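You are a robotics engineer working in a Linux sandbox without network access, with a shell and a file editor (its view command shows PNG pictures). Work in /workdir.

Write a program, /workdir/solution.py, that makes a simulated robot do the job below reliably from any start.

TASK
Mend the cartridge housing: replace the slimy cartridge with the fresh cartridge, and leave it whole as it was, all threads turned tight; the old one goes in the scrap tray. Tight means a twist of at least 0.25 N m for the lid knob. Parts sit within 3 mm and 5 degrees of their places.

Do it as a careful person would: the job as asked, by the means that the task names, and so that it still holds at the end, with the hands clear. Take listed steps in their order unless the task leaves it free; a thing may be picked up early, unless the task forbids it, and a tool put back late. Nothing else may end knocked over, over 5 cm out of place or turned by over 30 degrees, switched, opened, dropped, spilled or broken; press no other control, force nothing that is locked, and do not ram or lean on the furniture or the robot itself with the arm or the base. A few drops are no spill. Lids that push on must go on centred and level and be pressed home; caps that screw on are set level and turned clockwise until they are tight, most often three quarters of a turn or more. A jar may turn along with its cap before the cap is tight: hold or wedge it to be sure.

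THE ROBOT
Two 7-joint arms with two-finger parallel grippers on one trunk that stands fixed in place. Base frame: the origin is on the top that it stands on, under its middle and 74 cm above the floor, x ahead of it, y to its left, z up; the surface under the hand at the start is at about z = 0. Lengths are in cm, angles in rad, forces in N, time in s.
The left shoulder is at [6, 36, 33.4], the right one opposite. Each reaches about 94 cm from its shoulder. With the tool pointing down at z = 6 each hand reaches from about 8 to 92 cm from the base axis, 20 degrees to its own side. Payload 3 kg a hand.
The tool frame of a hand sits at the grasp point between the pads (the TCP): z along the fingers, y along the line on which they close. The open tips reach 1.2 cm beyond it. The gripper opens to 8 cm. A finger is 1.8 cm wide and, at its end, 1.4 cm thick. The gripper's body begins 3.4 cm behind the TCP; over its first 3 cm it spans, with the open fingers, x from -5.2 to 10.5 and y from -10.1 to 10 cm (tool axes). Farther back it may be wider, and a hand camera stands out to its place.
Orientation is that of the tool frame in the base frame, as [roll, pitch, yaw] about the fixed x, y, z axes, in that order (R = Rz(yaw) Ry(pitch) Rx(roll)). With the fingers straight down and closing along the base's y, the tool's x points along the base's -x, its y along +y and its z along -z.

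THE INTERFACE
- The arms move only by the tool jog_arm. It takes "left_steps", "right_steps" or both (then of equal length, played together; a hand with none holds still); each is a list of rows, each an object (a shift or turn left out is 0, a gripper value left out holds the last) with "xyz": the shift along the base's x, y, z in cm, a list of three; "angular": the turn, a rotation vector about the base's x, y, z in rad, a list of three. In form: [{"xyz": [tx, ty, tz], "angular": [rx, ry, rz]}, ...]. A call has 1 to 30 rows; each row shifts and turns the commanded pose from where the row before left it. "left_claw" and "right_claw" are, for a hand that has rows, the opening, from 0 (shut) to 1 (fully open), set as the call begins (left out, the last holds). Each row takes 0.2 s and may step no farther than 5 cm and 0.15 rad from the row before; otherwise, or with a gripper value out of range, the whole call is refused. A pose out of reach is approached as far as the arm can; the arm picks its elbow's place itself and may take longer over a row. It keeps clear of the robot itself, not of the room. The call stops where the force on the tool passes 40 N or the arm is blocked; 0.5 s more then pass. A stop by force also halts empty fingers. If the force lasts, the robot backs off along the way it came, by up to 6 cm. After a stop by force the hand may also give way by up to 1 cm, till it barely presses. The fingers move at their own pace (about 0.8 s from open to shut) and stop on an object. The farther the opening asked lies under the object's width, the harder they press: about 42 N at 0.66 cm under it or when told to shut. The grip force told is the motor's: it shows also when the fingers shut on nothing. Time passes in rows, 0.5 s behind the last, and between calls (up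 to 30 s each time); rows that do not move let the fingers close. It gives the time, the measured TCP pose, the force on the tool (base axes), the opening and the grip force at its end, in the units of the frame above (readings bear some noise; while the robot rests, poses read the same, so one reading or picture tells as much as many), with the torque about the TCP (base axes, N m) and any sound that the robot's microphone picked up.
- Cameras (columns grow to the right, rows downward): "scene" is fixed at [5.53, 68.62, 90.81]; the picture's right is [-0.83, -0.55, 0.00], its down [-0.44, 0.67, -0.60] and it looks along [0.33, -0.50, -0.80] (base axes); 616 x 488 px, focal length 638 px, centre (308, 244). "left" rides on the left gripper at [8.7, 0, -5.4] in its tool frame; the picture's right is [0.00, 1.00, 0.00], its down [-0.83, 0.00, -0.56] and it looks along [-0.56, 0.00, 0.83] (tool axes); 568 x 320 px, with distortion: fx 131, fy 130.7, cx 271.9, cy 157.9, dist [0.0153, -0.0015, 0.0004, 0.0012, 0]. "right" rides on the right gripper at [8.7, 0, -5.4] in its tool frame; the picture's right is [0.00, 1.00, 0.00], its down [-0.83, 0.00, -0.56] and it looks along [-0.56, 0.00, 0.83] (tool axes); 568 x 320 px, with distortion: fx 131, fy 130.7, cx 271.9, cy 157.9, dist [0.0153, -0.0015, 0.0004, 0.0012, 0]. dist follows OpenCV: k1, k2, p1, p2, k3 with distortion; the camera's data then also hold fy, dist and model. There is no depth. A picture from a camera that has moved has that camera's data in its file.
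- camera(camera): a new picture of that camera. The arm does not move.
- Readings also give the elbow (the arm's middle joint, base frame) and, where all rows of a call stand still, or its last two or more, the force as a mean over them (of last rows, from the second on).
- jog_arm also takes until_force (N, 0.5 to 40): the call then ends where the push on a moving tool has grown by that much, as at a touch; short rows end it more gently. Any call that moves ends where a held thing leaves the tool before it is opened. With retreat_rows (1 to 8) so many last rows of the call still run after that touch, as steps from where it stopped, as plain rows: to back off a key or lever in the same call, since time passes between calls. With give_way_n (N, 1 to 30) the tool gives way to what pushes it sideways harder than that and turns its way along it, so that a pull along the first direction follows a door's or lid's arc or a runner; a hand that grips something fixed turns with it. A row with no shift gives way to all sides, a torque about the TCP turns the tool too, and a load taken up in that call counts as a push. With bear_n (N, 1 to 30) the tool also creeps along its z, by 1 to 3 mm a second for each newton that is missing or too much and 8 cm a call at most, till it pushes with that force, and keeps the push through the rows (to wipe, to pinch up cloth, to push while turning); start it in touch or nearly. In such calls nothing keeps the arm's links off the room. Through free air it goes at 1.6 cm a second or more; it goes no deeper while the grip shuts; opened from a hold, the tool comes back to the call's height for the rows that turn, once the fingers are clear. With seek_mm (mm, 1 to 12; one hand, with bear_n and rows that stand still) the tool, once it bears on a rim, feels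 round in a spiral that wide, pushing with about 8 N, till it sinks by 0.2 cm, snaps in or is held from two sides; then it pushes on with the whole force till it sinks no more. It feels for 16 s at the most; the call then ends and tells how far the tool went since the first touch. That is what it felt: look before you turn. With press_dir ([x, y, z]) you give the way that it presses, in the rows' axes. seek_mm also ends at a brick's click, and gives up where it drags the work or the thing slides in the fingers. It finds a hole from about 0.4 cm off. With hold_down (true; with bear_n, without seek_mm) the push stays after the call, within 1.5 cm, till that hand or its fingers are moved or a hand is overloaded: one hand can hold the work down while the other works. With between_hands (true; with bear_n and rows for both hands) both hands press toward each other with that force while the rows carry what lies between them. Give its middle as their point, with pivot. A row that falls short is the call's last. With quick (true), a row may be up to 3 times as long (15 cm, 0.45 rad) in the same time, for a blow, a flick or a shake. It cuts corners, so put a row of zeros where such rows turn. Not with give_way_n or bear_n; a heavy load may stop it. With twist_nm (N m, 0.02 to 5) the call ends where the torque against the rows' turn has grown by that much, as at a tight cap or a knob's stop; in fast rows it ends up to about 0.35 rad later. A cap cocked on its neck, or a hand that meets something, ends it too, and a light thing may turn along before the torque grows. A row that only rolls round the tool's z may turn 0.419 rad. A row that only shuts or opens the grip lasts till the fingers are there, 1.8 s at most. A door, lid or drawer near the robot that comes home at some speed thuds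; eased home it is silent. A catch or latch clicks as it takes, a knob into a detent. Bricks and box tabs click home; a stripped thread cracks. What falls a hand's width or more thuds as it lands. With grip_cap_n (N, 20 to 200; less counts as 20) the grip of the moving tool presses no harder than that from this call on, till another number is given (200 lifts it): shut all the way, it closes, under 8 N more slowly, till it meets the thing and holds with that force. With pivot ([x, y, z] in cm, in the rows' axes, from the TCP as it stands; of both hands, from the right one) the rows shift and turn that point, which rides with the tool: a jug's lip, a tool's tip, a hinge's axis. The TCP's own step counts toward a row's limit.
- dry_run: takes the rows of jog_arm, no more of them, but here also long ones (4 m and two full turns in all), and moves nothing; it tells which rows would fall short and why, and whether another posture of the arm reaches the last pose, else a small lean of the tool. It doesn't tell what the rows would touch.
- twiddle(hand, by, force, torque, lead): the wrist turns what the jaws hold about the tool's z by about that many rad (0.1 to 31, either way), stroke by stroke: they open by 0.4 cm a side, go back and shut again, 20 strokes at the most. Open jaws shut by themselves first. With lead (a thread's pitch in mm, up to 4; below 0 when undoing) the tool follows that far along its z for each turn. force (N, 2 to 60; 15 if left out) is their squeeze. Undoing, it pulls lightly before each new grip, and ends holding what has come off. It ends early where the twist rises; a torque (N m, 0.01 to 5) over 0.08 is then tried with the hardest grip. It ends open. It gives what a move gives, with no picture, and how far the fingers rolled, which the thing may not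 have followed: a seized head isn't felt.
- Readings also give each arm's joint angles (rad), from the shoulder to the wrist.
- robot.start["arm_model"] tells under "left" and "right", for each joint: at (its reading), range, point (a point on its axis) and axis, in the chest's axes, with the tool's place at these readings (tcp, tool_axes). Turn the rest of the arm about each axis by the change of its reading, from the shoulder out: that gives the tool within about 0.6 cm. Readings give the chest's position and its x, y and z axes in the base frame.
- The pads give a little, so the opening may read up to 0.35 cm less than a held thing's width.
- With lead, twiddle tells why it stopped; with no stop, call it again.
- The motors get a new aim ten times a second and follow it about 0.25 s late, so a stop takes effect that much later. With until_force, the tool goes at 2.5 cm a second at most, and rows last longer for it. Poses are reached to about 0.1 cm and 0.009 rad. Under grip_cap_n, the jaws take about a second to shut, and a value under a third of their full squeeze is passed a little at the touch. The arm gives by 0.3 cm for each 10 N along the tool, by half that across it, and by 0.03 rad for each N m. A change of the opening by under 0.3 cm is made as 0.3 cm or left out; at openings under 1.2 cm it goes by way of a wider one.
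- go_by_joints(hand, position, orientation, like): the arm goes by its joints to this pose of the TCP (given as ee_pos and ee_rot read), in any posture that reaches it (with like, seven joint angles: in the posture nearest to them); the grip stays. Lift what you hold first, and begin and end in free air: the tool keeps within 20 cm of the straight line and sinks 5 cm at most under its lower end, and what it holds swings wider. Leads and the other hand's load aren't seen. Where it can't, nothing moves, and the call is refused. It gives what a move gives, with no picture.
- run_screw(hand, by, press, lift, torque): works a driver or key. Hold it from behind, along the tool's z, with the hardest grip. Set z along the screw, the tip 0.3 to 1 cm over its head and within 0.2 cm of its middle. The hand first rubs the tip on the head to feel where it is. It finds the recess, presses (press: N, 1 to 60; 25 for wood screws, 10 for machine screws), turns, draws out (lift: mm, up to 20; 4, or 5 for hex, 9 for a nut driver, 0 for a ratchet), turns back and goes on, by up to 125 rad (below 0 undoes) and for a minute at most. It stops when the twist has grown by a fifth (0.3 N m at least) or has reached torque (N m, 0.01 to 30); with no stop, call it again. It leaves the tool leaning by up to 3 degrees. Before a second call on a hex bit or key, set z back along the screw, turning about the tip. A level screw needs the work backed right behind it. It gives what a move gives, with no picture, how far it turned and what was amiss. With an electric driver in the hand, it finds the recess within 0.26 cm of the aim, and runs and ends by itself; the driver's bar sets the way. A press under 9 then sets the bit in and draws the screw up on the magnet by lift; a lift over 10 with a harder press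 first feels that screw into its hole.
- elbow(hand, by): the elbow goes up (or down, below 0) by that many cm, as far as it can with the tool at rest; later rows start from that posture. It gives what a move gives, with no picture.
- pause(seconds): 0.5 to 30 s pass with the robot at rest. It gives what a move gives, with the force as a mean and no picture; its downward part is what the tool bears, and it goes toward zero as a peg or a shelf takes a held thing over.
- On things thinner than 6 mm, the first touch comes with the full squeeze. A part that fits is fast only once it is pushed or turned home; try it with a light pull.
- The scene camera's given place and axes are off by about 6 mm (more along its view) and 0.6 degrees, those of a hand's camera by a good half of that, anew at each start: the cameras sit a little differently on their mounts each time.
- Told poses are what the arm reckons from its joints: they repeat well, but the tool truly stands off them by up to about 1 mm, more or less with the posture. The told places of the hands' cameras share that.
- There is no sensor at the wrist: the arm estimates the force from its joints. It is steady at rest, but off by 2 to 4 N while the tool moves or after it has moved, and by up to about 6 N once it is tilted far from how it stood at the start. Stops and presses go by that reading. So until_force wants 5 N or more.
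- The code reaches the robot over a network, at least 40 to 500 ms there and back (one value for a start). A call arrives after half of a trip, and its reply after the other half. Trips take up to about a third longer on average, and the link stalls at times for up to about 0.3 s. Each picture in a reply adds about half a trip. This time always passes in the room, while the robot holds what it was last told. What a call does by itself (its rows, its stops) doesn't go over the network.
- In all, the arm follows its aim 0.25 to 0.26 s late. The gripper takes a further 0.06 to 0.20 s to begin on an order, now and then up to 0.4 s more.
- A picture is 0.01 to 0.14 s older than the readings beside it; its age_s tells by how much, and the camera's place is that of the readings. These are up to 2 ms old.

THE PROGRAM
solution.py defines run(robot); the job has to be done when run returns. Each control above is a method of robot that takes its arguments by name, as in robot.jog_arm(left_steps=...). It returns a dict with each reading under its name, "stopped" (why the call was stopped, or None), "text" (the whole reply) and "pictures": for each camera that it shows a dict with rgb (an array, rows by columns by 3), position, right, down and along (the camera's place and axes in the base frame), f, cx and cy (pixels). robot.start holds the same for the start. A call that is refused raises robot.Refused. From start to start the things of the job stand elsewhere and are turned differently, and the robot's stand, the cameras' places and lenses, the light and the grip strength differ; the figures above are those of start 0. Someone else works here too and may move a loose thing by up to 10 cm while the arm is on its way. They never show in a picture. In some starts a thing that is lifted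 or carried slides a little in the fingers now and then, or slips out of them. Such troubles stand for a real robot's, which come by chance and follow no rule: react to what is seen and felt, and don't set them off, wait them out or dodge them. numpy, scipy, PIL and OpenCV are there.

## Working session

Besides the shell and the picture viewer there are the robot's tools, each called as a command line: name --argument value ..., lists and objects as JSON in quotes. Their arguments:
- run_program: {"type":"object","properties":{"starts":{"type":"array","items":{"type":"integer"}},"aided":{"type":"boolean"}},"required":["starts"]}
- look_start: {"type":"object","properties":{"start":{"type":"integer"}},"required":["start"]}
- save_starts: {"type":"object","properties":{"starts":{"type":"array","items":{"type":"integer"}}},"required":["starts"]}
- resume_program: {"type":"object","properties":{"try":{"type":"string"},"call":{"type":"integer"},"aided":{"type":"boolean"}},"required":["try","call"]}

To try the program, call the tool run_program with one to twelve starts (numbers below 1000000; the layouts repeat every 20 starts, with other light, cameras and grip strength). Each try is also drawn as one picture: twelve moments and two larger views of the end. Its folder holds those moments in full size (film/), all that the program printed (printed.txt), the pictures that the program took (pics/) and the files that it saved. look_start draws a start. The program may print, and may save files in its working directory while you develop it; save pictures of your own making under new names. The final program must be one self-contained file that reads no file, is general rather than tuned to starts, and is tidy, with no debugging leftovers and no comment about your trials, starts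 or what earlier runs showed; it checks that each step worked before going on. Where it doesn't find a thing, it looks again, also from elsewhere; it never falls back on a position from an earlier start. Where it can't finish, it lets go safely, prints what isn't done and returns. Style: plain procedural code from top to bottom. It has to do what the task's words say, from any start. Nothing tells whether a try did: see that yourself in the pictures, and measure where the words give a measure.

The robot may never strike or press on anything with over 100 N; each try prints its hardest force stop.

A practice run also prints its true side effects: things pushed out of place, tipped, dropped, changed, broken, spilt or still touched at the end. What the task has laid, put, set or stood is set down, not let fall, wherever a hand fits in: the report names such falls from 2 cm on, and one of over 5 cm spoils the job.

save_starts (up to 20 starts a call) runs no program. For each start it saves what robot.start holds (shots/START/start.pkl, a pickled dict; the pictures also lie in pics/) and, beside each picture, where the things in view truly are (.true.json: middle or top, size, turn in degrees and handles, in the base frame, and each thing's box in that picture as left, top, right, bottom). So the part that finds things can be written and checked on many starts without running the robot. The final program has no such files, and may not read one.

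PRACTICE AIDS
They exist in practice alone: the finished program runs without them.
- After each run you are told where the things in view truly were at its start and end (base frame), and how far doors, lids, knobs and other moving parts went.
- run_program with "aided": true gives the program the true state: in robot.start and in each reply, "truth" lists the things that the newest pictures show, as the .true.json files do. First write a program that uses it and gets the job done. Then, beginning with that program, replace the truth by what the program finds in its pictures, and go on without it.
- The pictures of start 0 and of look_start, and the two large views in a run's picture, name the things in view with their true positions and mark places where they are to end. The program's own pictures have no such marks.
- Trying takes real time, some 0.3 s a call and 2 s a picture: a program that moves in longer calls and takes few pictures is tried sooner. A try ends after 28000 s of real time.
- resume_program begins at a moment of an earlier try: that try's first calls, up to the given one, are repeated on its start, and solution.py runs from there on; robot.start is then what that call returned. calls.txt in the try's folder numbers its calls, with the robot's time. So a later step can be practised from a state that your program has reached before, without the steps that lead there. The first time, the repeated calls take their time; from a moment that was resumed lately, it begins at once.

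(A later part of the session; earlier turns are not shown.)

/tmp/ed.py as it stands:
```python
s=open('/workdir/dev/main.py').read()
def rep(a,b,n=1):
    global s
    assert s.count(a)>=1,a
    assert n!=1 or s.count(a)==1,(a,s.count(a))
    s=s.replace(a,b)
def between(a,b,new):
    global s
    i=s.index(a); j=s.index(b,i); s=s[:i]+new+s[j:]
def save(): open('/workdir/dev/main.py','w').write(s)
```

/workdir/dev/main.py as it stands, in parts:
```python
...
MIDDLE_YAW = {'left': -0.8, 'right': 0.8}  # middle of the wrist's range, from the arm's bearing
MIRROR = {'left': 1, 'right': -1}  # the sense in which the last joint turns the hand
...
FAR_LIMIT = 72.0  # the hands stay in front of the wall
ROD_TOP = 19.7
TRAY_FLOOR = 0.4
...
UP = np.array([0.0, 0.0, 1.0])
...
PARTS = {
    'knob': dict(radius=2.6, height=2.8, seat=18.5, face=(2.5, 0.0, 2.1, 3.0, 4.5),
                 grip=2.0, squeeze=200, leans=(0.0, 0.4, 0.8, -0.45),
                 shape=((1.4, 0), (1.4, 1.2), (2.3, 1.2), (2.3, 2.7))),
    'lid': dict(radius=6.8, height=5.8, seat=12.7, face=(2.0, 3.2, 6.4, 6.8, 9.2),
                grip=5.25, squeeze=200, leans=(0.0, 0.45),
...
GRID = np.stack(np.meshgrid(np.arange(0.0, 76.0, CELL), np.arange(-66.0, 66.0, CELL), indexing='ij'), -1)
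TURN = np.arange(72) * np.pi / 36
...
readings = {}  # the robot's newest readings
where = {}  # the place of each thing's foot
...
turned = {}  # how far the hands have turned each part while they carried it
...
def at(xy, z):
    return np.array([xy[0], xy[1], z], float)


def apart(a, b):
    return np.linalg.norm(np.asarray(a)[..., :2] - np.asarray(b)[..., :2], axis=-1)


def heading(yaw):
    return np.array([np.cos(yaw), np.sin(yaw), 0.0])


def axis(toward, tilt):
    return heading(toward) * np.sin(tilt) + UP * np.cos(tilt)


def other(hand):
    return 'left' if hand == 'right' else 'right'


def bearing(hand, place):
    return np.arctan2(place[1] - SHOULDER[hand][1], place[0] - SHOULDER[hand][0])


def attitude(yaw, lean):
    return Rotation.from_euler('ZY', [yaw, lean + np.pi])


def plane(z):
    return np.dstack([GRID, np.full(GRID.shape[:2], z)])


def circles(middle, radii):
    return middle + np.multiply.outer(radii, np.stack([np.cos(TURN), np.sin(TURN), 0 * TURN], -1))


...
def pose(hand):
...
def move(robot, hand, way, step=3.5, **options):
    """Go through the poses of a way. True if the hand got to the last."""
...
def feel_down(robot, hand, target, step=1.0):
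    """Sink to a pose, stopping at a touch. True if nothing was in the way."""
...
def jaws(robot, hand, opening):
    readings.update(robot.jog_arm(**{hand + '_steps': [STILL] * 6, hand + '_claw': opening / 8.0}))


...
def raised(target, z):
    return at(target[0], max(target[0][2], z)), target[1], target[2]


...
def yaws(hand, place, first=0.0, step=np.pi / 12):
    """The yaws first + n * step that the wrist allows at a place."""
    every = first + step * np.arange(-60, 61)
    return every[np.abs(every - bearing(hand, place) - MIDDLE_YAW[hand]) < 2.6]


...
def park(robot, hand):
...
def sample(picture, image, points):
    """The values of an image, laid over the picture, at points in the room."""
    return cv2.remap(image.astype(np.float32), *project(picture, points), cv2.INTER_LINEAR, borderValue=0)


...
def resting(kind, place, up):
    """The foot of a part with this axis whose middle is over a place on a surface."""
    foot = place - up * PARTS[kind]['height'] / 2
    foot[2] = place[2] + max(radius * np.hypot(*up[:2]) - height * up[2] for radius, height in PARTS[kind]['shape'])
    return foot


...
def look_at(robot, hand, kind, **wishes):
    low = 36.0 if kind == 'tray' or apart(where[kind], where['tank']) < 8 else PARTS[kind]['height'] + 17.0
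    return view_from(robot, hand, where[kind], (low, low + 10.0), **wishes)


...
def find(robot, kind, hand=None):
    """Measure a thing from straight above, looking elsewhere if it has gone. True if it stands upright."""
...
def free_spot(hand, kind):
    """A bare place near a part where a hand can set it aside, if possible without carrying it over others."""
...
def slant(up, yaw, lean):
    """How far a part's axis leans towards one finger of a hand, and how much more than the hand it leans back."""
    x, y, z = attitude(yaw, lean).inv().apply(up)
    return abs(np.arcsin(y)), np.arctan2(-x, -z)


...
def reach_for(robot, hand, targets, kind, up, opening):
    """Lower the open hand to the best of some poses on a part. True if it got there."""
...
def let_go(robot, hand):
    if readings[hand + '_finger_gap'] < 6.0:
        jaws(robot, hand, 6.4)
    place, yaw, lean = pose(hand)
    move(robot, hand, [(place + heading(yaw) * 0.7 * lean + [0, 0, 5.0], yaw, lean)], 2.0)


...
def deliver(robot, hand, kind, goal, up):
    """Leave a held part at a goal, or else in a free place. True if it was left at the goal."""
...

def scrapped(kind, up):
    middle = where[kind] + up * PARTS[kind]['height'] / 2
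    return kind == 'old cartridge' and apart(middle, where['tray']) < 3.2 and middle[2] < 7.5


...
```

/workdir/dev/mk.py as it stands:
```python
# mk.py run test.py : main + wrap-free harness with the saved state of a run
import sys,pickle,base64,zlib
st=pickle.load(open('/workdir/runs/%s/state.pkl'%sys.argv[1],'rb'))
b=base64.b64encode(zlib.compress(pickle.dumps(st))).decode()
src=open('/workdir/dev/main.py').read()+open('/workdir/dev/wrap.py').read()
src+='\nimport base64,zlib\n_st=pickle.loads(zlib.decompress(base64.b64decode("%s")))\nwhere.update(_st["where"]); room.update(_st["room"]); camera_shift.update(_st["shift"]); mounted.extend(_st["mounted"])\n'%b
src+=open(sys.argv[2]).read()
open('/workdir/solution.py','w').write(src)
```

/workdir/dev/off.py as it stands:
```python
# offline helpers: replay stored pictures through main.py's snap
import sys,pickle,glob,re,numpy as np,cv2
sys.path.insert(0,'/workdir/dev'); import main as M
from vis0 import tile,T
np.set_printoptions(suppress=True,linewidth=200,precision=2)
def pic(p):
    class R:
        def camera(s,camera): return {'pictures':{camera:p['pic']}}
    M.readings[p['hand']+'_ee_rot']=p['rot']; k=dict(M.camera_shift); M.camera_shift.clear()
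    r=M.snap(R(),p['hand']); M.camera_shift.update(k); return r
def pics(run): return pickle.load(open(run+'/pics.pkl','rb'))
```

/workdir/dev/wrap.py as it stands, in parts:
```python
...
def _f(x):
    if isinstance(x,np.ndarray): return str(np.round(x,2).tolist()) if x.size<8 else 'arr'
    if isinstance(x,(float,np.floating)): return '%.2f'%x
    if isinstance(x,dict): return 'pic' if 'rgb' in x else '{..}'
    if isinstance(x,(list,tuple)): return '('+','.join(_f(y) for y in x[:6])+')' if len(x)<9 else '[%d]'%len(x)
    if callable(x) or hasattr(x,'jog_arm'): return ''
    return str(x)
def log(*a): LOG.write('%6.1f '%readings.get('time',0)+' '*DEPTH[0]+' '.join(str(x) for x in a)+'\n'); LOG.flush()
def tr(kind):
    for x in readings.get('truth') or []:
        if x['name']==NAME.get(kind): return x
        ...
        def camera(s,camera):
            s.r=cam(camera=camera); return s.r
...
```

View /tmp/v.png

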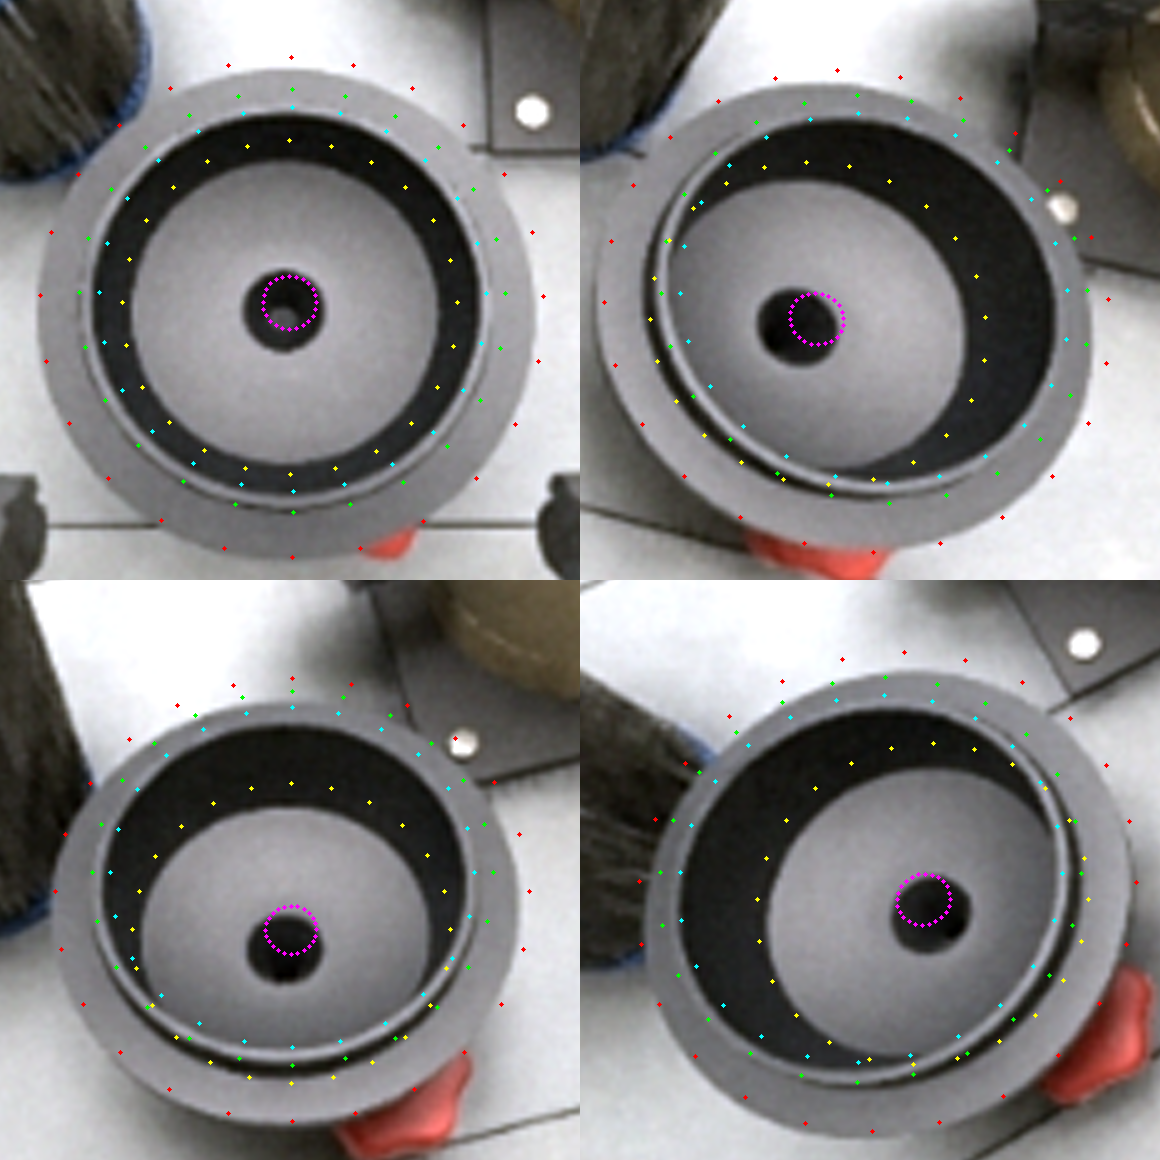

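```bash
cd /workdir; cat > /tmp/e.py <<'E'
exec(open('/tmp/ed.py').read())
rep('''def scrapped(kind, up):''','''def turn_over(robot, hand, up):
    """Take the upturned lid by its wall and pass it to the other hand, which sets it down by its boss."""
    foot, taker = where['lid'], other(hand)
    targets = [(foot + up + side * heading(yaw + np.pi / 2), yaw, lean) for side in (-5.9, 5.9)
               for yaw in yaws(hand, foot, np.arctan2(up[1], up[0])) for lean in np.arange(-0.75, 0.8, 0.15)
               if (np.abs(slant(-up, yaw, lean)) < (0.12, 0.4)).all()]
    if not reach_for(robot, hand, targets, 'lid', -up, 6.0):
        return False
    jaws(robot, hand, 0.0)
    place, yaw, lean = pose(hand)
    side, skew = np.sign((foot - place) @ heading(yaw + np.pi / 2)), slant(-up, yaw, lean)[1]
    facing = -MIRROR[hand] * np.pi / 2
    level = (MEETING - PARTS['lid']['grip'] * heading(facing) + heading(facing) - side * 5.9 * heading(facing + np.pi / 2), facing, -np.pi / 2 - skew)
    ok = move(robot, hand, [raised(pose(hand), 38.0), (level[0], facing, 0.0), level], 3.0)
    log('giver', ok, _f(pose(hand)), readings[hand + '_joint angles'], readings[hand + '_finger_gap'], side, skew, readings['stopped'])
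    show(robot, hand)
    near = (MEETING + 9.0 * heading(facing), -facing, -np.pi / 2)
    ok = move(robot, taker, [(MEETING + 25 * heading(facing) + [0, 0, 5], -facing, 0.0), near])
    log('taker', ok, _f(pose(taker)), readings[taker + '_joint angles'], readings['stopped'])
    show(robot, taker)
    ok = move(robot, taker, [(MEETING, *near[1:])], 1.0, until_force=8)
    log('taker', ok, _f(pose(taker)), readings[taker + '_joint angles'], readings['stopped'])
    show(robot, taker)
    jaws(robot, taker, 0.0)
    log(readings[taker + '_finger_gap'], readings[taker + '_contact_force'], readings[hand + '_contact_force'])
    jaws(robot, hand, 5.0)
    move(robot, hand, [(level[0] - 9.0 * heading(facing), *level[1:]), (level[0] - 25.0 * heading(facing) + [0, 0, 5], facing, 0.0)])
    show(robot, taker)
    park(robot, hand)
    move(robot, taker, [(MEETING, -facing, 0.0)])
    deliver(robot, taker, 'lid', free_spot(taker, 'lid'), UP)
    return True


def scrapped(kind, up):''')
rep('''ROD_TOP = 19.7''','''MEETING = np.array([46.0, 0.0, 40.0])  # where one hand passes the lid to the other
ROD_TOP = 19.7''')
save()
E
python3 /tmp/e.py
cat > /tmp/t1.py <<'E'
def show(robot,hand):
    r=robot.camera(camera=hand); t=[x for x in r.get('truth') or [] if x['name']=='housing lid']
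    log('TRUTH',t and {k:t[0][k] for k in t[0] if k not in('box',)})
def _run(robot):
    readings.update(robot.start); turned.clear()
    show(robot,'right')
    where['lid']=np.array([33.65,-15.4,5.85])
    turn_over(robot,'right',-UP)
    print(find(robot,'lid'),where['lid'])
E
python3 dev/mk.py 045_start216 /tmp/t1.py
```

```text
(no output)
```

resume_program --try "045_start216" --call 69 --aided true

```text
start 216: the program ran to its end; ended at 389 s after 34 calls; force stops 0; side effects: none; picture: runs/046_start216/film.png
truly, at the start (base frame, cm): fresh cartridge middle [24.6, -24.4, 6.3], turned -40.0 degrees; housing lid middle [20.0, 0.0, 15.6], turned -90.0 degrees; lid knob middle [20.0, 0.0, 19.9], turned -90.0 degrees; scrap top [20.8, 29.6, 0.4], turned -89.0 degrees; leaflet middle [50.0, 22.5, 13.3], turned -96.0 degrees
truly, at the end (base frame, cm): fresh cartridge middle [24.2, -24.8, 6.3], turned -39.0 degrees; housing lid middle [52.3, -13.0, 2.9], turned -135.0 degrees; lid knob middle [44.7, -7.6, 1.4], turned 0.0 degrees; slimy cartridge middle [20.0, 0.0, 8.3], turned -90.0 degrees; scrap top [20.8, 29.6, 0.4], turned -89.0 degrees; housing tank middle [20.0, 0.0, 9.9], turned -90.0 degrees; leaflet middle [50.0, 22.5, 13.3], turned -96.0 degrees
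True [ 52.44711959 -13.24108109   0.        ]
end t388
```

```bash
cd /workdir; cut -c1-330 runs/046_start216/log.txt | grep -v -E "snap|best_guess"; python3 - <<'E'
from PIL import Image
import glob
fs=sorted(glob.glob('/workdir/runs/046_start216/pics/*.png')); print(fs)
ims=[Image.open(f).resize((426,240)) for f in fs[-8:] if 'scene' not in f][:6]
o=Image.new('RGB',(1278,480))
for i,m in enumerate(ims): o.paste(m,(i%3*426,i//3*240))
o.save('/tmp/v.png')
E
```

```text
 281.5 TRUTH {'name': 'housing lid', 'centre': [35.9, -18.6, 3.0], 'size': [13.6, 13.6, 5.8], 'yaw': 120.0, 'tilt': 177, 'foot_top_z': [-0.4, 6.4]}
 281.5 > turn_over  right [-0.0, -0.0, -1.0]
 281.5  best_way  right  lid 1.20  -> (([29.64, -12.0, 31.79],1.31,-0.00),([38.76, -18.35, 17.5],1.05,0.30),([38.76, -18.35, 4.85],1.05,0.30),([38.76, -18.35, 26.85],1.05,0.30)) 
 293.3  feel_down  right ([38.76, -18.35, 4.85],1.05,0.30) -> True at ([38.83, -18.27, 5.04],1.05,0.30) j56 [-0.328, 0.574] gap 5.95 F [-0.7, -0.3, 3.2]  
 304.9  giver True ([51.96, -4.22, 39.93],1.56,-1.27) [0.478, -0.122, -0.136, 2.302, 1.494, 1.105, -2.112] 0.38 1.0 -0.30202003992610954 None
 304.9  TRUTH {'name': 'housing lid', 'centre': [46.6, -0.9, 39.4], 'size': [13.6, 13.6, 5.8], 'yaw': 175.0, 'tilt': 96, 'foot_top_z': [29.6, 49.3]}
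 314.0  taker True ([46.13, 9.0, 40.05],-1.56,-1.57) [1.018, -0.346, -0.771, 2.555, 1.587, 1.206, -2.339] None
 314.0  TRUTH {'name': 'housing lid', 'centre': [46.6, -0.9, 39.4], 'size': [13.6, 13.6, 5.8], 'yaw': 175.0, 'tilt': 96, 'foot_top_z': [29.6, 49.3]}
 319.4  move  left (([46.0, 0.0, 40.0],-1.57,-1.57)) 1.00 -> False at ([46.04, 0.4, 40.0],-1.58,-1.57) j56 [1.801, 1.154] gap 7.99 F [-0.1, 4.8, -1.1] stopped in row 11 (left hand): the force on the tool changed by as much as was asked; the commanded pose now l 
 319.4  taker False ([46.04, 0.4, 40.0],-1.58,-1.57) [1.115, -0.208, -0.667, 2.464, 1.801, 1.154, -2.379] stopped in row 11 (left hand): the force on the tool changed by as much as was asked; the commanded pose now lies on the row's line, as far along as the tool got
 319.4  TRUTH {'name': 'housing lid', 'centre': [46.7, -1.4, 39.4], 'size': [13.6, 13.6, 5.8], 'yaw': 176.0, 'tilt': 96, 'foot_top_z': [29.6, 49.2]}
 322.6  4.42 [4.8, 5.0, -0.6] [-3.7, -1.2, -3.1]
 330.6  TRUTH {'name': 'housing lid', 'centre': [46.2, -1.9, 39.1], 'size': [13.6, 13.6, 5.8], 'yaw': -175.0, 'tilt': 87, 'foot_top_z': [29.3, 48.8]}
 340.3  free_spot left lid -> [52.25, -13.75, 0.0] 
 340.3  > set_down  left lid [52.25, -13.75, 0.0] 0.00
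 340.3   best_way  left  lid -1.57  -> (([45.91, 0.04, 41.94],-1.57,-0.00),([52.25, -13.75, 41.94],-1.57,-0.00),([52.25, -13.75, 5.25],-1.57,-0.00)) 
 360.2    feel_down  left ([52.25, -13.75, 7.25],-1.57,-0.00) -> True at ([52.24, -13.79, 7.35],-1.57,-0.01) j56 [0.079, 0.726] gap 4.22 F [1.9, 0.9, -0.2]  
 363.1     move  left (([52.25, -13.75, 4.25],-1.57,-0.00)) 0.25 -> False at ([52.28, -13.86, 5.87],-1.57,-0.00) j56 [0.075, 0.71] gap 4.22 F [0.2, 0.3, -0.6] stopped in row 10 (left hand): the force on the tool changed by as much as was asked; the commanded pose now l 
 364.7     move  left (([52.25, -13.75, 4.25],-1.57,-0.00)) 0.25 -> False at ([52.27, -13.85, 5.86],-1.57,-0.00) j56 [0.073, 0.709] gap 4.22 F [0.8, -0.3, -0.7] stopped in row 4 (left hand): the force on the tool changed by as much as was asked; the commanded pose now li 
 364.7    feel_down  left ([52.25, -13.75, 4.25],-1.57,-0.00) 0.25 -> False at ([52.27, -13.85, 5.86],-1.57,-0.00) j56 [0.073, 0.709] gap 4.22 F [0.8, -0.3, -0.7] stopped in row 4 (left hand): the force on the tool changed by as much as was asked; the commanded pose now li 
 364.7   lower  left ([52.25, -13.75, 5.25],-1.57,-0.00) -> 0.61 at ([52.27, -13.85, 5.86],-1.57,-0.00) j56 [0.073, 0.709] gap 4.22 F [0.8, -0.3, -0.7] stopped in row 4 (left hand): the force on the tool changed by as much as was asked; the commanded pose now li 
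 364.7  set_down -> True at ([52.27, -13.85, 5.86],-1.57,-0.00) j56 [0.073, 0.709] gap 4.22 F [0.8, -0.3, -0.7] stopped in row 4 (left hand): the force on the tool changed by as much as was asked; the commanded pose now li 
 369.0 turn_over -> True 
 369.0 > find  lid
 377.7   ELBOW {'hand': 'left', 'by': 30} [-15.09, 42.59, 57.39] ([28.0, 62.03, 44.89],-0.01,-0.01)
 379.5  best_way  right  None 0.00 -> (([27.91, -61.96, 44.98],0.00,-0.00),([53.76, -16.37, 17.0],-1.05,0.71),([53.76, -16.37, 13.02],-1.05,0.71)) 
 388.2  feel_down  right ([53.76, -16.37, 13.02],-1.05,0.71) -> True at ([53.76, -16.4, 12.98],-1.04,0.72) j56 [0.67, 0.977] gap 7.99 F [0.7, 0.2, -1.2]  
 388.2  measure pic lid [52.5, -13.25, 0.0] -> ([52.45, -13.24, 0.02],0.04) 
 388.2 find -> True where [52.45, -13.24, 0.0] err [0.15, -0.24, 0.0] tilt 0
['/workdir/runs/046_start216/pics/087_right.png', '/workdir/runs/046_start216/pics/095_right.png', '/workdir/runs/046_start216/pics/099_left.png', '/workdir/runs/046_start216/pics/101_left.png', '/workdir/runs/046_start216/pics/106_left.png', '/workdir/runs/046_start216/pics/125_right.png']
```

View /tmp/v.png

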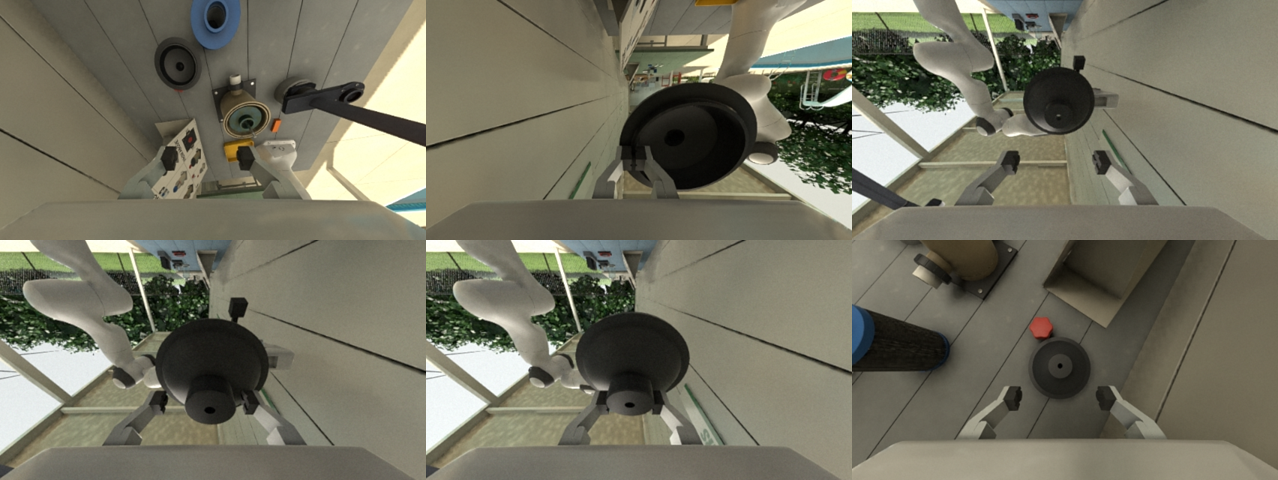

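```bash
cd /workdir; python3 -c "import scipy; print(scipy.__version__)"; cat > dev/hollow.py <<'E'
def hollow_of(pictures, place):
    """Match the upturned lid near a place to some pictures: its foot, its axis and the mean contrast of its edges."""
    shades = [np.log(picture['hue'][..., 2]) for picture in pictures]
    edges = np.stack([circles(UP * height, np.array([radius - 0.3, radius + 0.3]))[:, ::3] for radius, height in HOLLOW], 1)

    def contrast(feet, up):
        points = feet[:, None] + onto(up).apply(edges.reshape(-1, 3))
        inside, outside = np.split(np.stack([sample(*pair, points) for pair in zip(pictures, shades)]), 2, axis=2)
        return np.tanh(3 * (outside - inside)).mean((0, 2))

    def lie(guess):
        up = -axis(*guess[3:])
        return resting('lid', place + guess[:3], up), up

    shifts = plane(0.0)[::2, ::2][apart(GRID[::2, ::2], place) < 8.0] - place
    starts = []
    for toward, tilt in [(0.0, 0.0)] + [(toward, tilt) for toward in TURN[::3] for tilt in (0.25, 0.5, 0.75)]:
        foot, up = lie(np.array([0, 0, 0, toward, tilt]))
        scores = contrast(foot + shifts, up)
        starts.append((scores.max(), [*shifts[scores.argmax()], toward, tilt]))
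    guess = np.array(max(starts)[1])
    fit = minimize(lambda guess: -contrast(lie(guess)[0][None], lie(guess)[1])[0], guess, method='Nelder-Mead',
                   options={'initial_simplex': guess + np.eye(6, 5) * [0.3, 0.3, 0.3, 0.2, 0.1]})
    return (*lie(fit.x), -fit.fun)
def onto(up):
    return Rotation.from_euler('ZY', [np.arctan2(up[1], up[0]), np.arccos(up[2])])
HOLLOW = ((6.8, 0.8), (5.0, 0.0), (1.25, 3.4))
from scipy.optimize import minimize
E
cat > /tmp/h1.py <<'E'
import sys,time; sys.path.insert(0,'/workdir/dev')
from off import *
exec(open('/workdir/dev/hollow.py').read(),M.__dict__)
P=pics('runs/045_start216')
for h in (3.0,3.4,3.8):
  M.HOLLOW=((6.8, 0.8), (5.0, 0.0), (1.25, h))
  for i,pl in ((12,(37.25,-18.75)),(42,(34.75,-15.5))):
    t=time.time(); f,u,s=M.hollow_of([pic(P[j]) for j in range(i,i+3)],M.at(pl,0))
    print(h,i,f+u*2.9,u,round(s,3),round(time.time()-t,1))
E
python3 /tmp/h1.py
```

```text
1.16.1
3.0 12 [ 35.87 -18.71   3.08] [ 0.23  0.1  -0.97] 0.708 0.4
3.0 42 [ 33.68 -15.48   3.  ] [ 0.28 -0.02 -0.96] 0.679 0.4
3.4 12 [ 36.01 -18.72   3.21] [ 0.22  0.12 -0.97] 0.7 0.4
3.4 42 [ 33.65 -15.51   2.96] [ 0.28 -0.02 -0.96] 0.681 0.4
3.8 12 [ 36.   -18.73   3.32] [ 0.23  0.12 -0.97] 0.686 0.4
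3.8 42 [ 33.63 -15.52   3.13] [ 0.24 -0.09 -0.97] 0.672 0.4
```

```bash
cd /workdir; cat > dev/hollow.py <<'E'
def hollow_of(pictures, place):
    """Match the upturned lid near a place to some pictures: its foot, its axis and the mean contrast of its edges."""
    shades = [np.log(picture['hue'][..., 2]) for picture in pictures]

    def contrast(feet, up, width):
        edges = [circles(UP * height, radius + side)[::2] for side in (-width, width) for radius, height in HOLLOW]
        points = feet[:, None] + onto(up).apply(np.vstack(edges))
        inside, outside = np.split(np.stack([sample(*pair, points) for pair in zip(pictures, shades)]), 2, axis=2)
        return np.tanh(GAIN * (outside - inside)).mean((0, 2))

    def lie(guess):
        up = -axis(np.arctan2(guess[4], guess[3]), np.hypot(*guess[3:]))
        return resting('lid', place + guess[:3], up), up

    shifts = plane(0.0)[::2, ::2][apart(GRID[::2, ::2], place) < 8.0] - place
    starts = []
    for tip in circles(np.zeros(3), np.array([0.05, 0.3, 0.55, 0.75]))[:, ::3, :2].reshape(-1, 2):
        foot, up = lie(np.array([0, 0, 0, *tip]))
        scores = contrast(foot + shifts, up, 0.35)
        starts.append((scores.max(), [*shifts[scores.argmax()], *tip]))
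    fits = [minimize(lambda guess: -contrast(lie(guess)[0][None], lie(guess)[1], WIDTH)[0], guess, method='Powell', options=dict(xtol=0.02,ftol=1e-3,direc=np.diag([.3,.3,.3,.1,.1]))) for _, guess in sorted(starts)[-3:]]
    fit = min(fits, key=lambda fit: fit.fun)
    return (*lie(fit.x), -fit.fun)
def onto(up):
    return Rotation.from_euler('ZY', [np.arctan2(up[1], up[0]), np.arccos(up[2])])
HOLLOW = ((6.8, 0.8), (5.0, 0.0), (1.25, 3.2))
GAIN=2; WIDTH=0.2
from scipy.optimize import minimize
E
cat > /tmp/h1.py <<'E'
import sys,time; sys.path.insert(0,'/workdir/dev')
from off import *
exec(open('/workdir/dev/hollow.py').read(),M.__dict__)
P=pics('runs/045_start216')
for r in (6.7,6.8,6.9):
 for h in (2.9,3.3):
  M.HOLLOW=((r, 0.8), (5.0, 0.0), (1.25, h))
  for i,pl in ((12,(37.25,-18.75)),(42,(34.75,-15.5))):
    t=time.time(); f,u,s=M.hollow_of([pic(P[j]) for j in range(i,i+3)],M.at(pl,0))
    print(r,h,i,f+u*2.9,u,round(s,3),round(time.time()-t,1))
E
python3 /tmp/h1.py
```

```text
6.7 2.9 12 [ 36.06 -18.76   2.9 ] [ 0.07  0.04 -1.  ] 0.652 1.5
6.7 2.9 42 [ 33.78 -15.52   2.8 ] [ 0.09  0.01 -1.  ] 0.612 1.6
6.7 3.3 12 [ 36.   -18.78   2.95] [ 0.07  0.04 -1.  ] 0.648 1.4
6.7 3.3 42 [ 33.66 -15.52   2.99] [ 0.26 -0.   -0.96] 0.617 1.3
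6.8 2.9 12 [ 36.03 -18.77   2.8 ] [ 0.05  0.05 -1.  ] 0.648 1.4
6.8 2.9 42 [ 33.77 -15.52   2.73] [ 0.08  0.01 -1.  ] 0.604 1.6
6.8 3.3 12 [ 35.99 -18.79   2.86] [ 0.06  0.04 -1.  ] 0.636 1.5
6.8 3.3 42 [ 33.59 -15.55   2.95] [ 0.27 -0.01 -0.96] 0.599 1.3
6.9 2.9 12 [ 36.   -18.79   2.7 ] [ 0.05  0.04 -1.  ] 0.644 1.6
6.9 2.9 42 [ 33.78 -15.55   2.69] [ 0.08 -0.   -1.  ] 0.6 1.7
6.9 3.3 12 [ 35.94 -18.8    2.77] [ 0.04  0.05 -1.  ] 0.626 1.7
6.9 3.3 42 [ 33.56 -15.55   2.94] [ 0.28 -0.02 -0.96] 0.58 1.6
```

```bash
cd /workdir; sed -i 's/^HOLLOW = .*/HOLLOW = ((6.75, 0.8), (5.0, 0.0), (1.25, 2.9))/' dev/hollow.py; (cat dev/hollow.py; cat <<'E'
def truth(robot,hand):
    r=robot.camera(camera=hand); t=[x for x in r.get('truth') or [] if x['name']=='housing lid']
    return t[0] if t else None
def _run(robot):
    readings.update(robot.start); turned.clear(); rng=np.random.default_rng(5)
    del where['knob']
    hand='right'; where['lid']=np.array([36,-18.6,0.])
    for i in range(8):
        middle = bearing(hand, where['lid']) + MIDDLE_YAW[hand]
        pictures = [look_at(robot, hand, 'lid', liked_yaw=middle + side, side=side) for side in (-1.2, 0.0, 1.2)]
        t=tr('lid'); foot,up,sc=hollow_of(pictures,at(where['lid'],0))
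        print(len(PICS)-3,'est',_f(foot+up*2.9),'%.0f'%np.degrees(np.arccos(up[2])),_f(up),'%.2f'%sc,'true',t['centre'],t['tilt'])
        if t['tilt']<90: break
        where['lid']=foot
        targets = [(foot + up + side * heading(yaw + np.pi / 2), yaw, lean) for side in (-5.9, 5.9)
               for yaw in yaws(hand, foot, np.arctan2(up[1], up[0])) for lean in np.arange(-0.75, 0.8, 0.15)
               if (np.abs(slant(-up, yaw, lean)) < (0.12, 0.4)).all()]
        if not reach_for(robot, hand, targets, 'lid', -up, 6.0): print('no reach'); let_go(robot,hand); continue
        jaws(robot,hand,0.0); p0=pose(hand)
        yaw=rng.choice(yaws(hand,at((45,-25),0))[3:-3]); side=np.sign((foot - p0[0]) @ heading(p0[1] + np.pi / 2)); skew=slant(-up,*p0[1:])[1]
        spot=at((rng.uniform(42,48),rng.uniform(-30,-20)),0)
        pl=spot-side*5.9*heading(yaw+np.pi/2)
        move(robot,hand,[raised(p0,20),(at(pl,20),yaw,0.0)])
        t=truth(robot,hand); T=attitude(*pose(hand)[1:])
        print('   gap',readings[hand+'_finger_gap'],'side',side,'lean %.2f skew %.2f'%(p0[2],skew),'in hand',_f(T.inv().apply(t['centre']-pose(hand)[0])),'tilt',t['tilt'])
        lean=(0.7,0.1,0.75,-0.5,0.6,0.2,0.8,0.6)[i]-skew
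        move(robot,hand,[(at(pl,10),yaw,lean)]); feel_down(robot,hand,(at(pl,5.5),yaw,lean)); jaws(robot,hand,6.0)
        move(robot,hand,[(pose(hand)[0]+4*axis(yaw,lean),yaw,lean),(at(pose(hand)[0]+4*axis(yaw,lean),22),yaw,lean)])
        t=truth(robot,hand); where['lid']=at(t['centre'] if t else spot,0)+[*rng.uniform(-2,2,2),0]
E
) > /tmp/t1.py; python3 dev/mk.py 045_start216 /tmp/t1.py
```

```text
(no output)
```

resume_program --try "045_start216" --call 69 --aided true

```text
start 216: the program ran to its end; ended at 468 s after 74 calls; force stops 6, the hardest at 41 N; side effects: pressed on walls with the arm or base; picture: runs/047_start216/film.png
truly, at the start (base frame, cm): fresh cartridge middle [24.6, -24.4, 6.3], turned -40.0 degrees; housing lid middle [20.0, 0.0, 15.6], turned -90.0 degrees; lid knob middle [20.0, 0.0, 19.9], turned -90.0 degrees; scrap top [20.8, 29.6, 0.4], turned -89.0 degrees; leaflet middle [50.0, 22.5, 13.3], turned -96.0 degrees
truly, at the end (base frame, cm): fresh cartridge middle [24.2, -24.8, 6.3], turned -39.0 degrees; housing lid middle [64.3, -18.7, 3.5], turned 163.0 degrees; lid knob middle [38.9, -12.8, 1.4], turned 4.0 degrees; slimy cartridge middle [20.0, 0.0, 8.3], turned -90.0 degrees; scrap top [20.8, 29.6, 0.4], turned -89.0 degrees
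0 est [36.04, -18.75, 2.81] 176 [0.06, 0.04, -1.0] 0.66 true [35.9, -18.6, 3.0] 177
   gap 0.0 side 1.0 lean 0.30 skew -0.37 in hand [-1.54, -12.5, 16.19] tilt 127
t343 stopped in row 13 (right hand): the arm was blocked (hand on something outside); the commanded pose 
t359 stopped in row 9 (right hand): the arm was blocked (hand on something outside); the commanded pose i
3 est [63.58, -19.01, 3.68] 135 [-0.7, -0.03, -0.71] 0.21 true [64.3, -18.7, 3.5] 127
no reach
t391 stopped in row 2 (right hand): the arm was blocked; the commanded pose is now the measured one
t394 stopped in row 3 (right hand): the arm was blocked (hand on something outside); the commanded pose i
6 est [65.81, -18.59, 3.7] 143 [-0.6, 0.05, -0.8] 0.26 true [64.3, -18.7, 3.5] 127
no reach
Traceback (most recent call last):
  File "solution.py", line 1062, in run
    try: _run(Rb()); print('end t%.0f'%readings['time'])
         ~~~~^^^^^^
  File "solution.py", line 1109, in _run
    pictures = [look_at(robot, hand, 'lid', liked_yaw=middle + side, side=side) for side in (-1.2, 0.0, 1.2)]
                ~~~~~~~^^^^^^^^^^^^^^^^^^^^^^^^^^^^^^^^^^^^^^^^^^^^^^^^^^^^^^^^
  File "solution.py", line 492, in look_at
    return view_from(robot, hand, where[kind], (low, low + 10.0), **wishes)
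  File "solution.py", line 486, in view_from
    go(robot, hand, targets, liked_yaw)
    ~~^^^^^^^^^^^^^^^^^^^^^^^^^^^^^^^^^
  File "solution.py", line 326, in go
    raise Stuck('a place to look from is out of reach')
<run_path>.Stuck: a place to look from is out of reach
```

```bash
cd /workdir; cut -c1-260 runs/047_start216/log.txt | grep -v -E "best_guess" | head -48; grep -c . dev/main.py; diff <(cat dev/main_v7.py) dev/main.py | head -5
```

```text
 281.5 best_way  right  None 0.13 -> (([29.64, -12.0, 31.79],1.31,-0.00),([43.01, -28.85, 17.5],0.00,0.71),([43.01, -28.85, 13.02],0.00,0.71)) 
 289.9 feel_down  right ([43.01, -28.85, 13.02],0.00,0.71) -> True at ([42.97, -28.81, 13.07],0.00,0.72) j56 [0.105, 1.304] gap 7.97 F [1.1, 0.5, 0.9]  
 289.9 snap 0 right [40.24, -29.15, 22.78] 0.00
 289.9 best_way  right  None 1.33 -> (([42.97, -28.81, 17.0],0.00,0.72),([48.15, -11.59, 17.0],0.52,0.71),([48.15, -11.59, 13.02],0.52,0.71)) 
 297.2 feel_down  right ([48.15, -11.59, 13.02],0.52,0.71) -> True at ([48.12, -11.6, 12.97],0.52,0.71) j56 [-0.063, 1.475] gap 7.97 F [0.8, 1.3, 1.3]  
 297.2 snap 1 right [45.86, -13.31, 22.7] 0.52
 297.2 best_way  right  None 2.53 -> (([48.12, -11.6, 17.0],0.52,0.71),([45.43, -10.51, 17.0],-0.26,0.71),([45.43, -10.51, 13.02],-0.26,0.71)) 
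 304.9 feel_down  right ([45.43, -10.51, 13.02],-0.26,0.71) -> True at ([45.37, -10.5, 13.02],-0.26,0.72) j56 [0.405, 1.269] gap 7.97 F [0.5, 0.6, -0.9]  
 304.9 snap 2 right [42.71, -10.06, 22.79] -0.26
 304.9 best_way  right  lid 1.20  -> (([45.37, -10.5, 17.0],-0.26,0.72),([39.61, -23.45, 17.0],0.67,0.30),([39.61, -23.45, 4.7],0.67,0.30),([39.61, -23.45, 26.7],0.67,0.30)) 
 318.4 feel_down  right ([39.61, -23.45, 4.7],0.67,0.30) -> True at ([39.58, -23.41, 4.72],0.67,0.30) j56 [-0.211, 0.557] gap 5.98 F [-0.1, 0.2, 0.5]  
 325.6 move  right (([39.65, -23.38, 20.0],0.67,0.30),([52.55, -23.32, 20.0],1.83,0.00)) -> False at ([52.47, -23.27, 19.69],1.82,0.00) j56 [-0.005, 0.681] gap 0.0 F [0.0, 0.2, -0.6] stopped in row 19 (right hand): the held thing left the tool; the commanded p
 332.7 feel_down  right ([52.55, -23.32, 5.5],1.83,1.07) -> True at ([52.55, -23.37, 5.42],1.83,1.06) j56 [-1.073, 1.197] gap 0.0 F [-1.5, 0.4, 2.4]  
 338.3 best_way  right  None -0.14 -> (([51.62, -19.98, 22.07],1.83,1.07),([55.36, -29.91, 23.02],-1.31,0.71),([55.36, -29.91, 23.02],-1.31,0.71)) 
 342.9 move  right (([51.62, -19.98, 22.07],1.83,1.07),([55.36, -29.91, 23.02],-1.31,0.71)) -> False at ([52.54, -22.62, 22.38],0.87,0.96) j56 [-0.333, 1.815] gap 7.99 F [0.4, 2.4, 0.8] stopped in row 13 (right hand): the arm was blocked (hand on something out
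 347.6  ELBOW {'hand': 'right', 'by': 30} [-13.6, -38.99, 59.39] ([27.95, -62.09, 45.02],0.01,0.00)
 349.6 best_way  right  None -0.14 -> (([27.95, -62.08, 45.03],-0.00,-0.00),([55.36, -29.91, 23.02],-1.31,0.71),([55.36, -29.91, 23.02],-1.31,0.71)) 
 354.7 snap 3 right [54.58, -27.34, 32.75] -1.31
 354.7 best_way  right  None 1.06 -> (([55.45, -29.86, 27.49],-1.31,0.71),([56.43, -8.33, 27.49],2.09,0.71),([56.43, -8.33, 23.02],2.09,0.71)) 
 358.8 move  right (([55.45, -29.86, 27.49],-1.31,0.71),([56.43, -8.33, 27.49],2.09,0.71)) -> False at ([55.39, -27.34, 27.52],-0.86,0.71) j56 [0.435, 1.456] gap 7.99 F [1.6, -1.5, -0.4] stopped in row 9 (right hand): the arm was blocked (hand on something out
 363.3 best_way  right  None 1.06 -> (([27.8, -62.18, 44.91],-0.00,0.00),([56.43, -8.33, 27.49],2.09,0.71),([56.43, -8.33, 23.02],2.09,0.71)) 
 372.9 feel_down  right ([56.43, -8.33, 23.02],2.09,0.71) -> True at ([56.39, -8.33, 23.05],2.10,0.71) j56 [-0.993, 1.286] gap 7.99 F [-0.4, 0.5, 1.5]  
 372.9 snap 4 right [58.03, -10.75, 32.78] 2.10
 372.9 best_way  right  None 2.26 -> (([56.39, -8.33, 27.49],2.10,0.71),([51.72, -16.36, 27.49],1.83,0.71),([51.72, -16.36, 13.02],1.83,0.71)) 
 383.7 feel_down  right ([51.72, -16.36, 13.02],1.83,0.71) -> True at ([51.75, -16.4, 13.08],1.83,0.71) j56 [-0.997, 1.208] gap 7.99 F [-2.0, -0.1, 1.8]  
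 383.7 snap 5 right [52.78, -19.14, 22.8] 1.83
 383.7 best_way  right  lid 1.20  -> (([51.75, -16.4, 30.0],1.83,0.71),([64.68, -13.06, 30.0],0.04,0.45),([64.68, -13.06, 5.04],0.04,0.45),([64.68, -13.06, 27.04],0.04,0.45)) 
 390.1 move  right (([51.75, -16.4, 30.0],1.83,0.71),([64.68, -13.06, 30.0],0.04,0.45)) -> False at ([57.95, -13.54, 29.51],0.88,0.55) j56 [-0.429, 1.717] gap 6.0 F [-0.8, 0.0, 1.4] stopped in row 17 (right hand): the force on the tool passed its limit at 41 N
 391.4 move  right (([58.2, -13.24, 34.51],0.88,0.55)) 2.00 -> False at ([57.7, -13.38, 29.95],0.88,0.56) j56 [-0.4, 1.744] gap 6.0 F [-0.1, 1.0, 0.7] stopped in row 2 (right hand): the arm was blocked; the commanded pose is now the measured one 
 391.4 best_way  right  None -0.12 -> (([57.7, -13.38, 29.95],0.88,0.56),([57.54, -28.36, 26.62],-1.31,0.71),([57.54, -28.36, 23.02],-1.31,0.71)) 
 393.5 move  right (([57.7, -13.38, 29.95],0.88,0.56),([57.54, -28.36, 26.62],-1.31,0.71)) -> False at ([57.57, -13.36, 30.03],0.88,0.56) j56 [-0.396, 1.752] gap 7.99 F [-0.2, -0.6, -0.1] stopped in row 3 (right hand): the arm was blocked (hand on something ou
 398.6 best_way  right  None -0.12 -> (([27.96, -61.96, 44.92],0.00,0.00),([57.54, -28.36, 26.62],-1.31,0.71),([57.54, -28.36, 23.02],-1.31,0.71)) 
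 406.7 feel_down  right ([57.54, -28.36, 23.02],-1.31,0.71) -> True at ([57.63, -28.34, 23.12],-1.31,0.72) j56 [0.667, 1.155] gap 7.99 F [1.7, 0.2, -1.3]  
 406.7 snap 6 right [56.68, -25.85, 32.85] -1.31
 406.7 best_way  right  None 1.08 -> (([57.63, -28.34, 30.0],-1.31,0.72),([58.61, -6.78, 30.0],2.09,0.71),([58.61, -6.78, 23.02],2.09,0.71)) 
 410.2 move  right (([57.63, -28.34, 30.0],-1.31,0.72),([58.61, -6.78, 30.0],2.09,0.71)) -> False at ([57.58, -26.55, 30.02],-1.04,0.71) j56 [0.541, 1.415] gap 7.99 F [1.3, 0.3, -2.3] stopped in row 7 (right hand): the force on the tool passed its limit at 40 
 414.8 best_way  right  None 1.08 -> (([27.93, -62.16, 44.93],-0.00,0.01),([58.61, -6.78, 30.0],2.09,0.71),([58.61, -6.78, 23.02],2.09,0.71)) 
 425.4 feel_down  right ([58.61, -6.78, 23.02],2.09,0.71) -> True at ([58.51, -6.82, 23.0],2.10,0.72) j56 [-0.979, 1.295] gap 7.99 F [-1.3, -0.2, 1.1]  
 425.4 snap 7 right [60.16, -9.2, 32.75] 2.10
 425.4 best_way  right  None 2.28 -> (([58.51, -6.82, 30.0],2.10,0.72),([53.9, -14.81, 30.0],1.83,0.71),([53.9, -14.81, 23.02],1.83,0.71)) 
 433.5 feel_down  right ([53.9, -14.81, 23.02],1.83,0.71) -> True at ([53.88, -14.84, 23.01],1.83,0.71) j56 [-0.813, 1.293] gap 7.99 F [-0.5, 1.1, 1.3]  
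 433.5 snap 8 right [54.93, -17.58, 32.74] 1.83
 433.5 best_way  right  lid 1.20  -> (([53.88, -14.84, 30.0],1.83,0.71),([66.5, -24.55, 30.0],-0.08,0.30),([66.5, -24.55, 5.22],-0.08,0.30),([66.5, -24.55, 27.22],-0.08,0.30)) 
 438.7 move  right (([53.88, -14.84, 30.0],1.83,0.71),([66.5, -24.55, 30.0],-0.08,0.30)) -> False at ([58.48, -18.49, 30.04],1.13,0.57) j56 [-0.463, 1.611] gap 6.0 F [-1.3, 0.8, 0.1] stopped in row 11 (right hand): the force on the tool passed its limit at 40 
 440.6 best_way  right  None -0.13 -> (([58.45, -18.01, 34.89],1.13,0.56),([59.45, -28.15, 30.0],-1.31,0.71),([59.45, -28.15, 23.02],-1.31,0.71)) 
 443.6 move  right (([58.45, -18.01, 34.89],1.13,0.56),([59.45, -28.15, 30.0],-1.31,0.71)) -> False at ([58.25, -17.82, 35.03],1.08,0.56) j56 [-0.435, 1.723] gap 7.99 F [-1.5, 1.8, 1.7] stopped in row 5 (right hand): the force on the tool passed its limit at 4
 448.5 best_way  right  None -0.13 -> (([28.0, -61.86, 44.97],0.00,0.00),([59.45, -28.15, 30.0],-1.31,0.71),([59.45, -28.15, 23.02],-1.31,0.71)) 
 453.4 move  right (([28.0, -61.86, 44.97],0.00,0.00),([59.45, -28.15, 30.0],-1.31,0.71)) -> False at ([57.95, -29.63, 30.63],-1.25,0.68) j56 [0.609, 1.347] gap 7.99 F [0.7, -0.6, -0.4] stopped in row 17 (right hand): the force on the tool passed its limit at 
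786
20a21
> MEETING = np.array([46.0, 0.0, 40.0])  # where one hand passes the lid to the other
819a821,854
> 
> 
```

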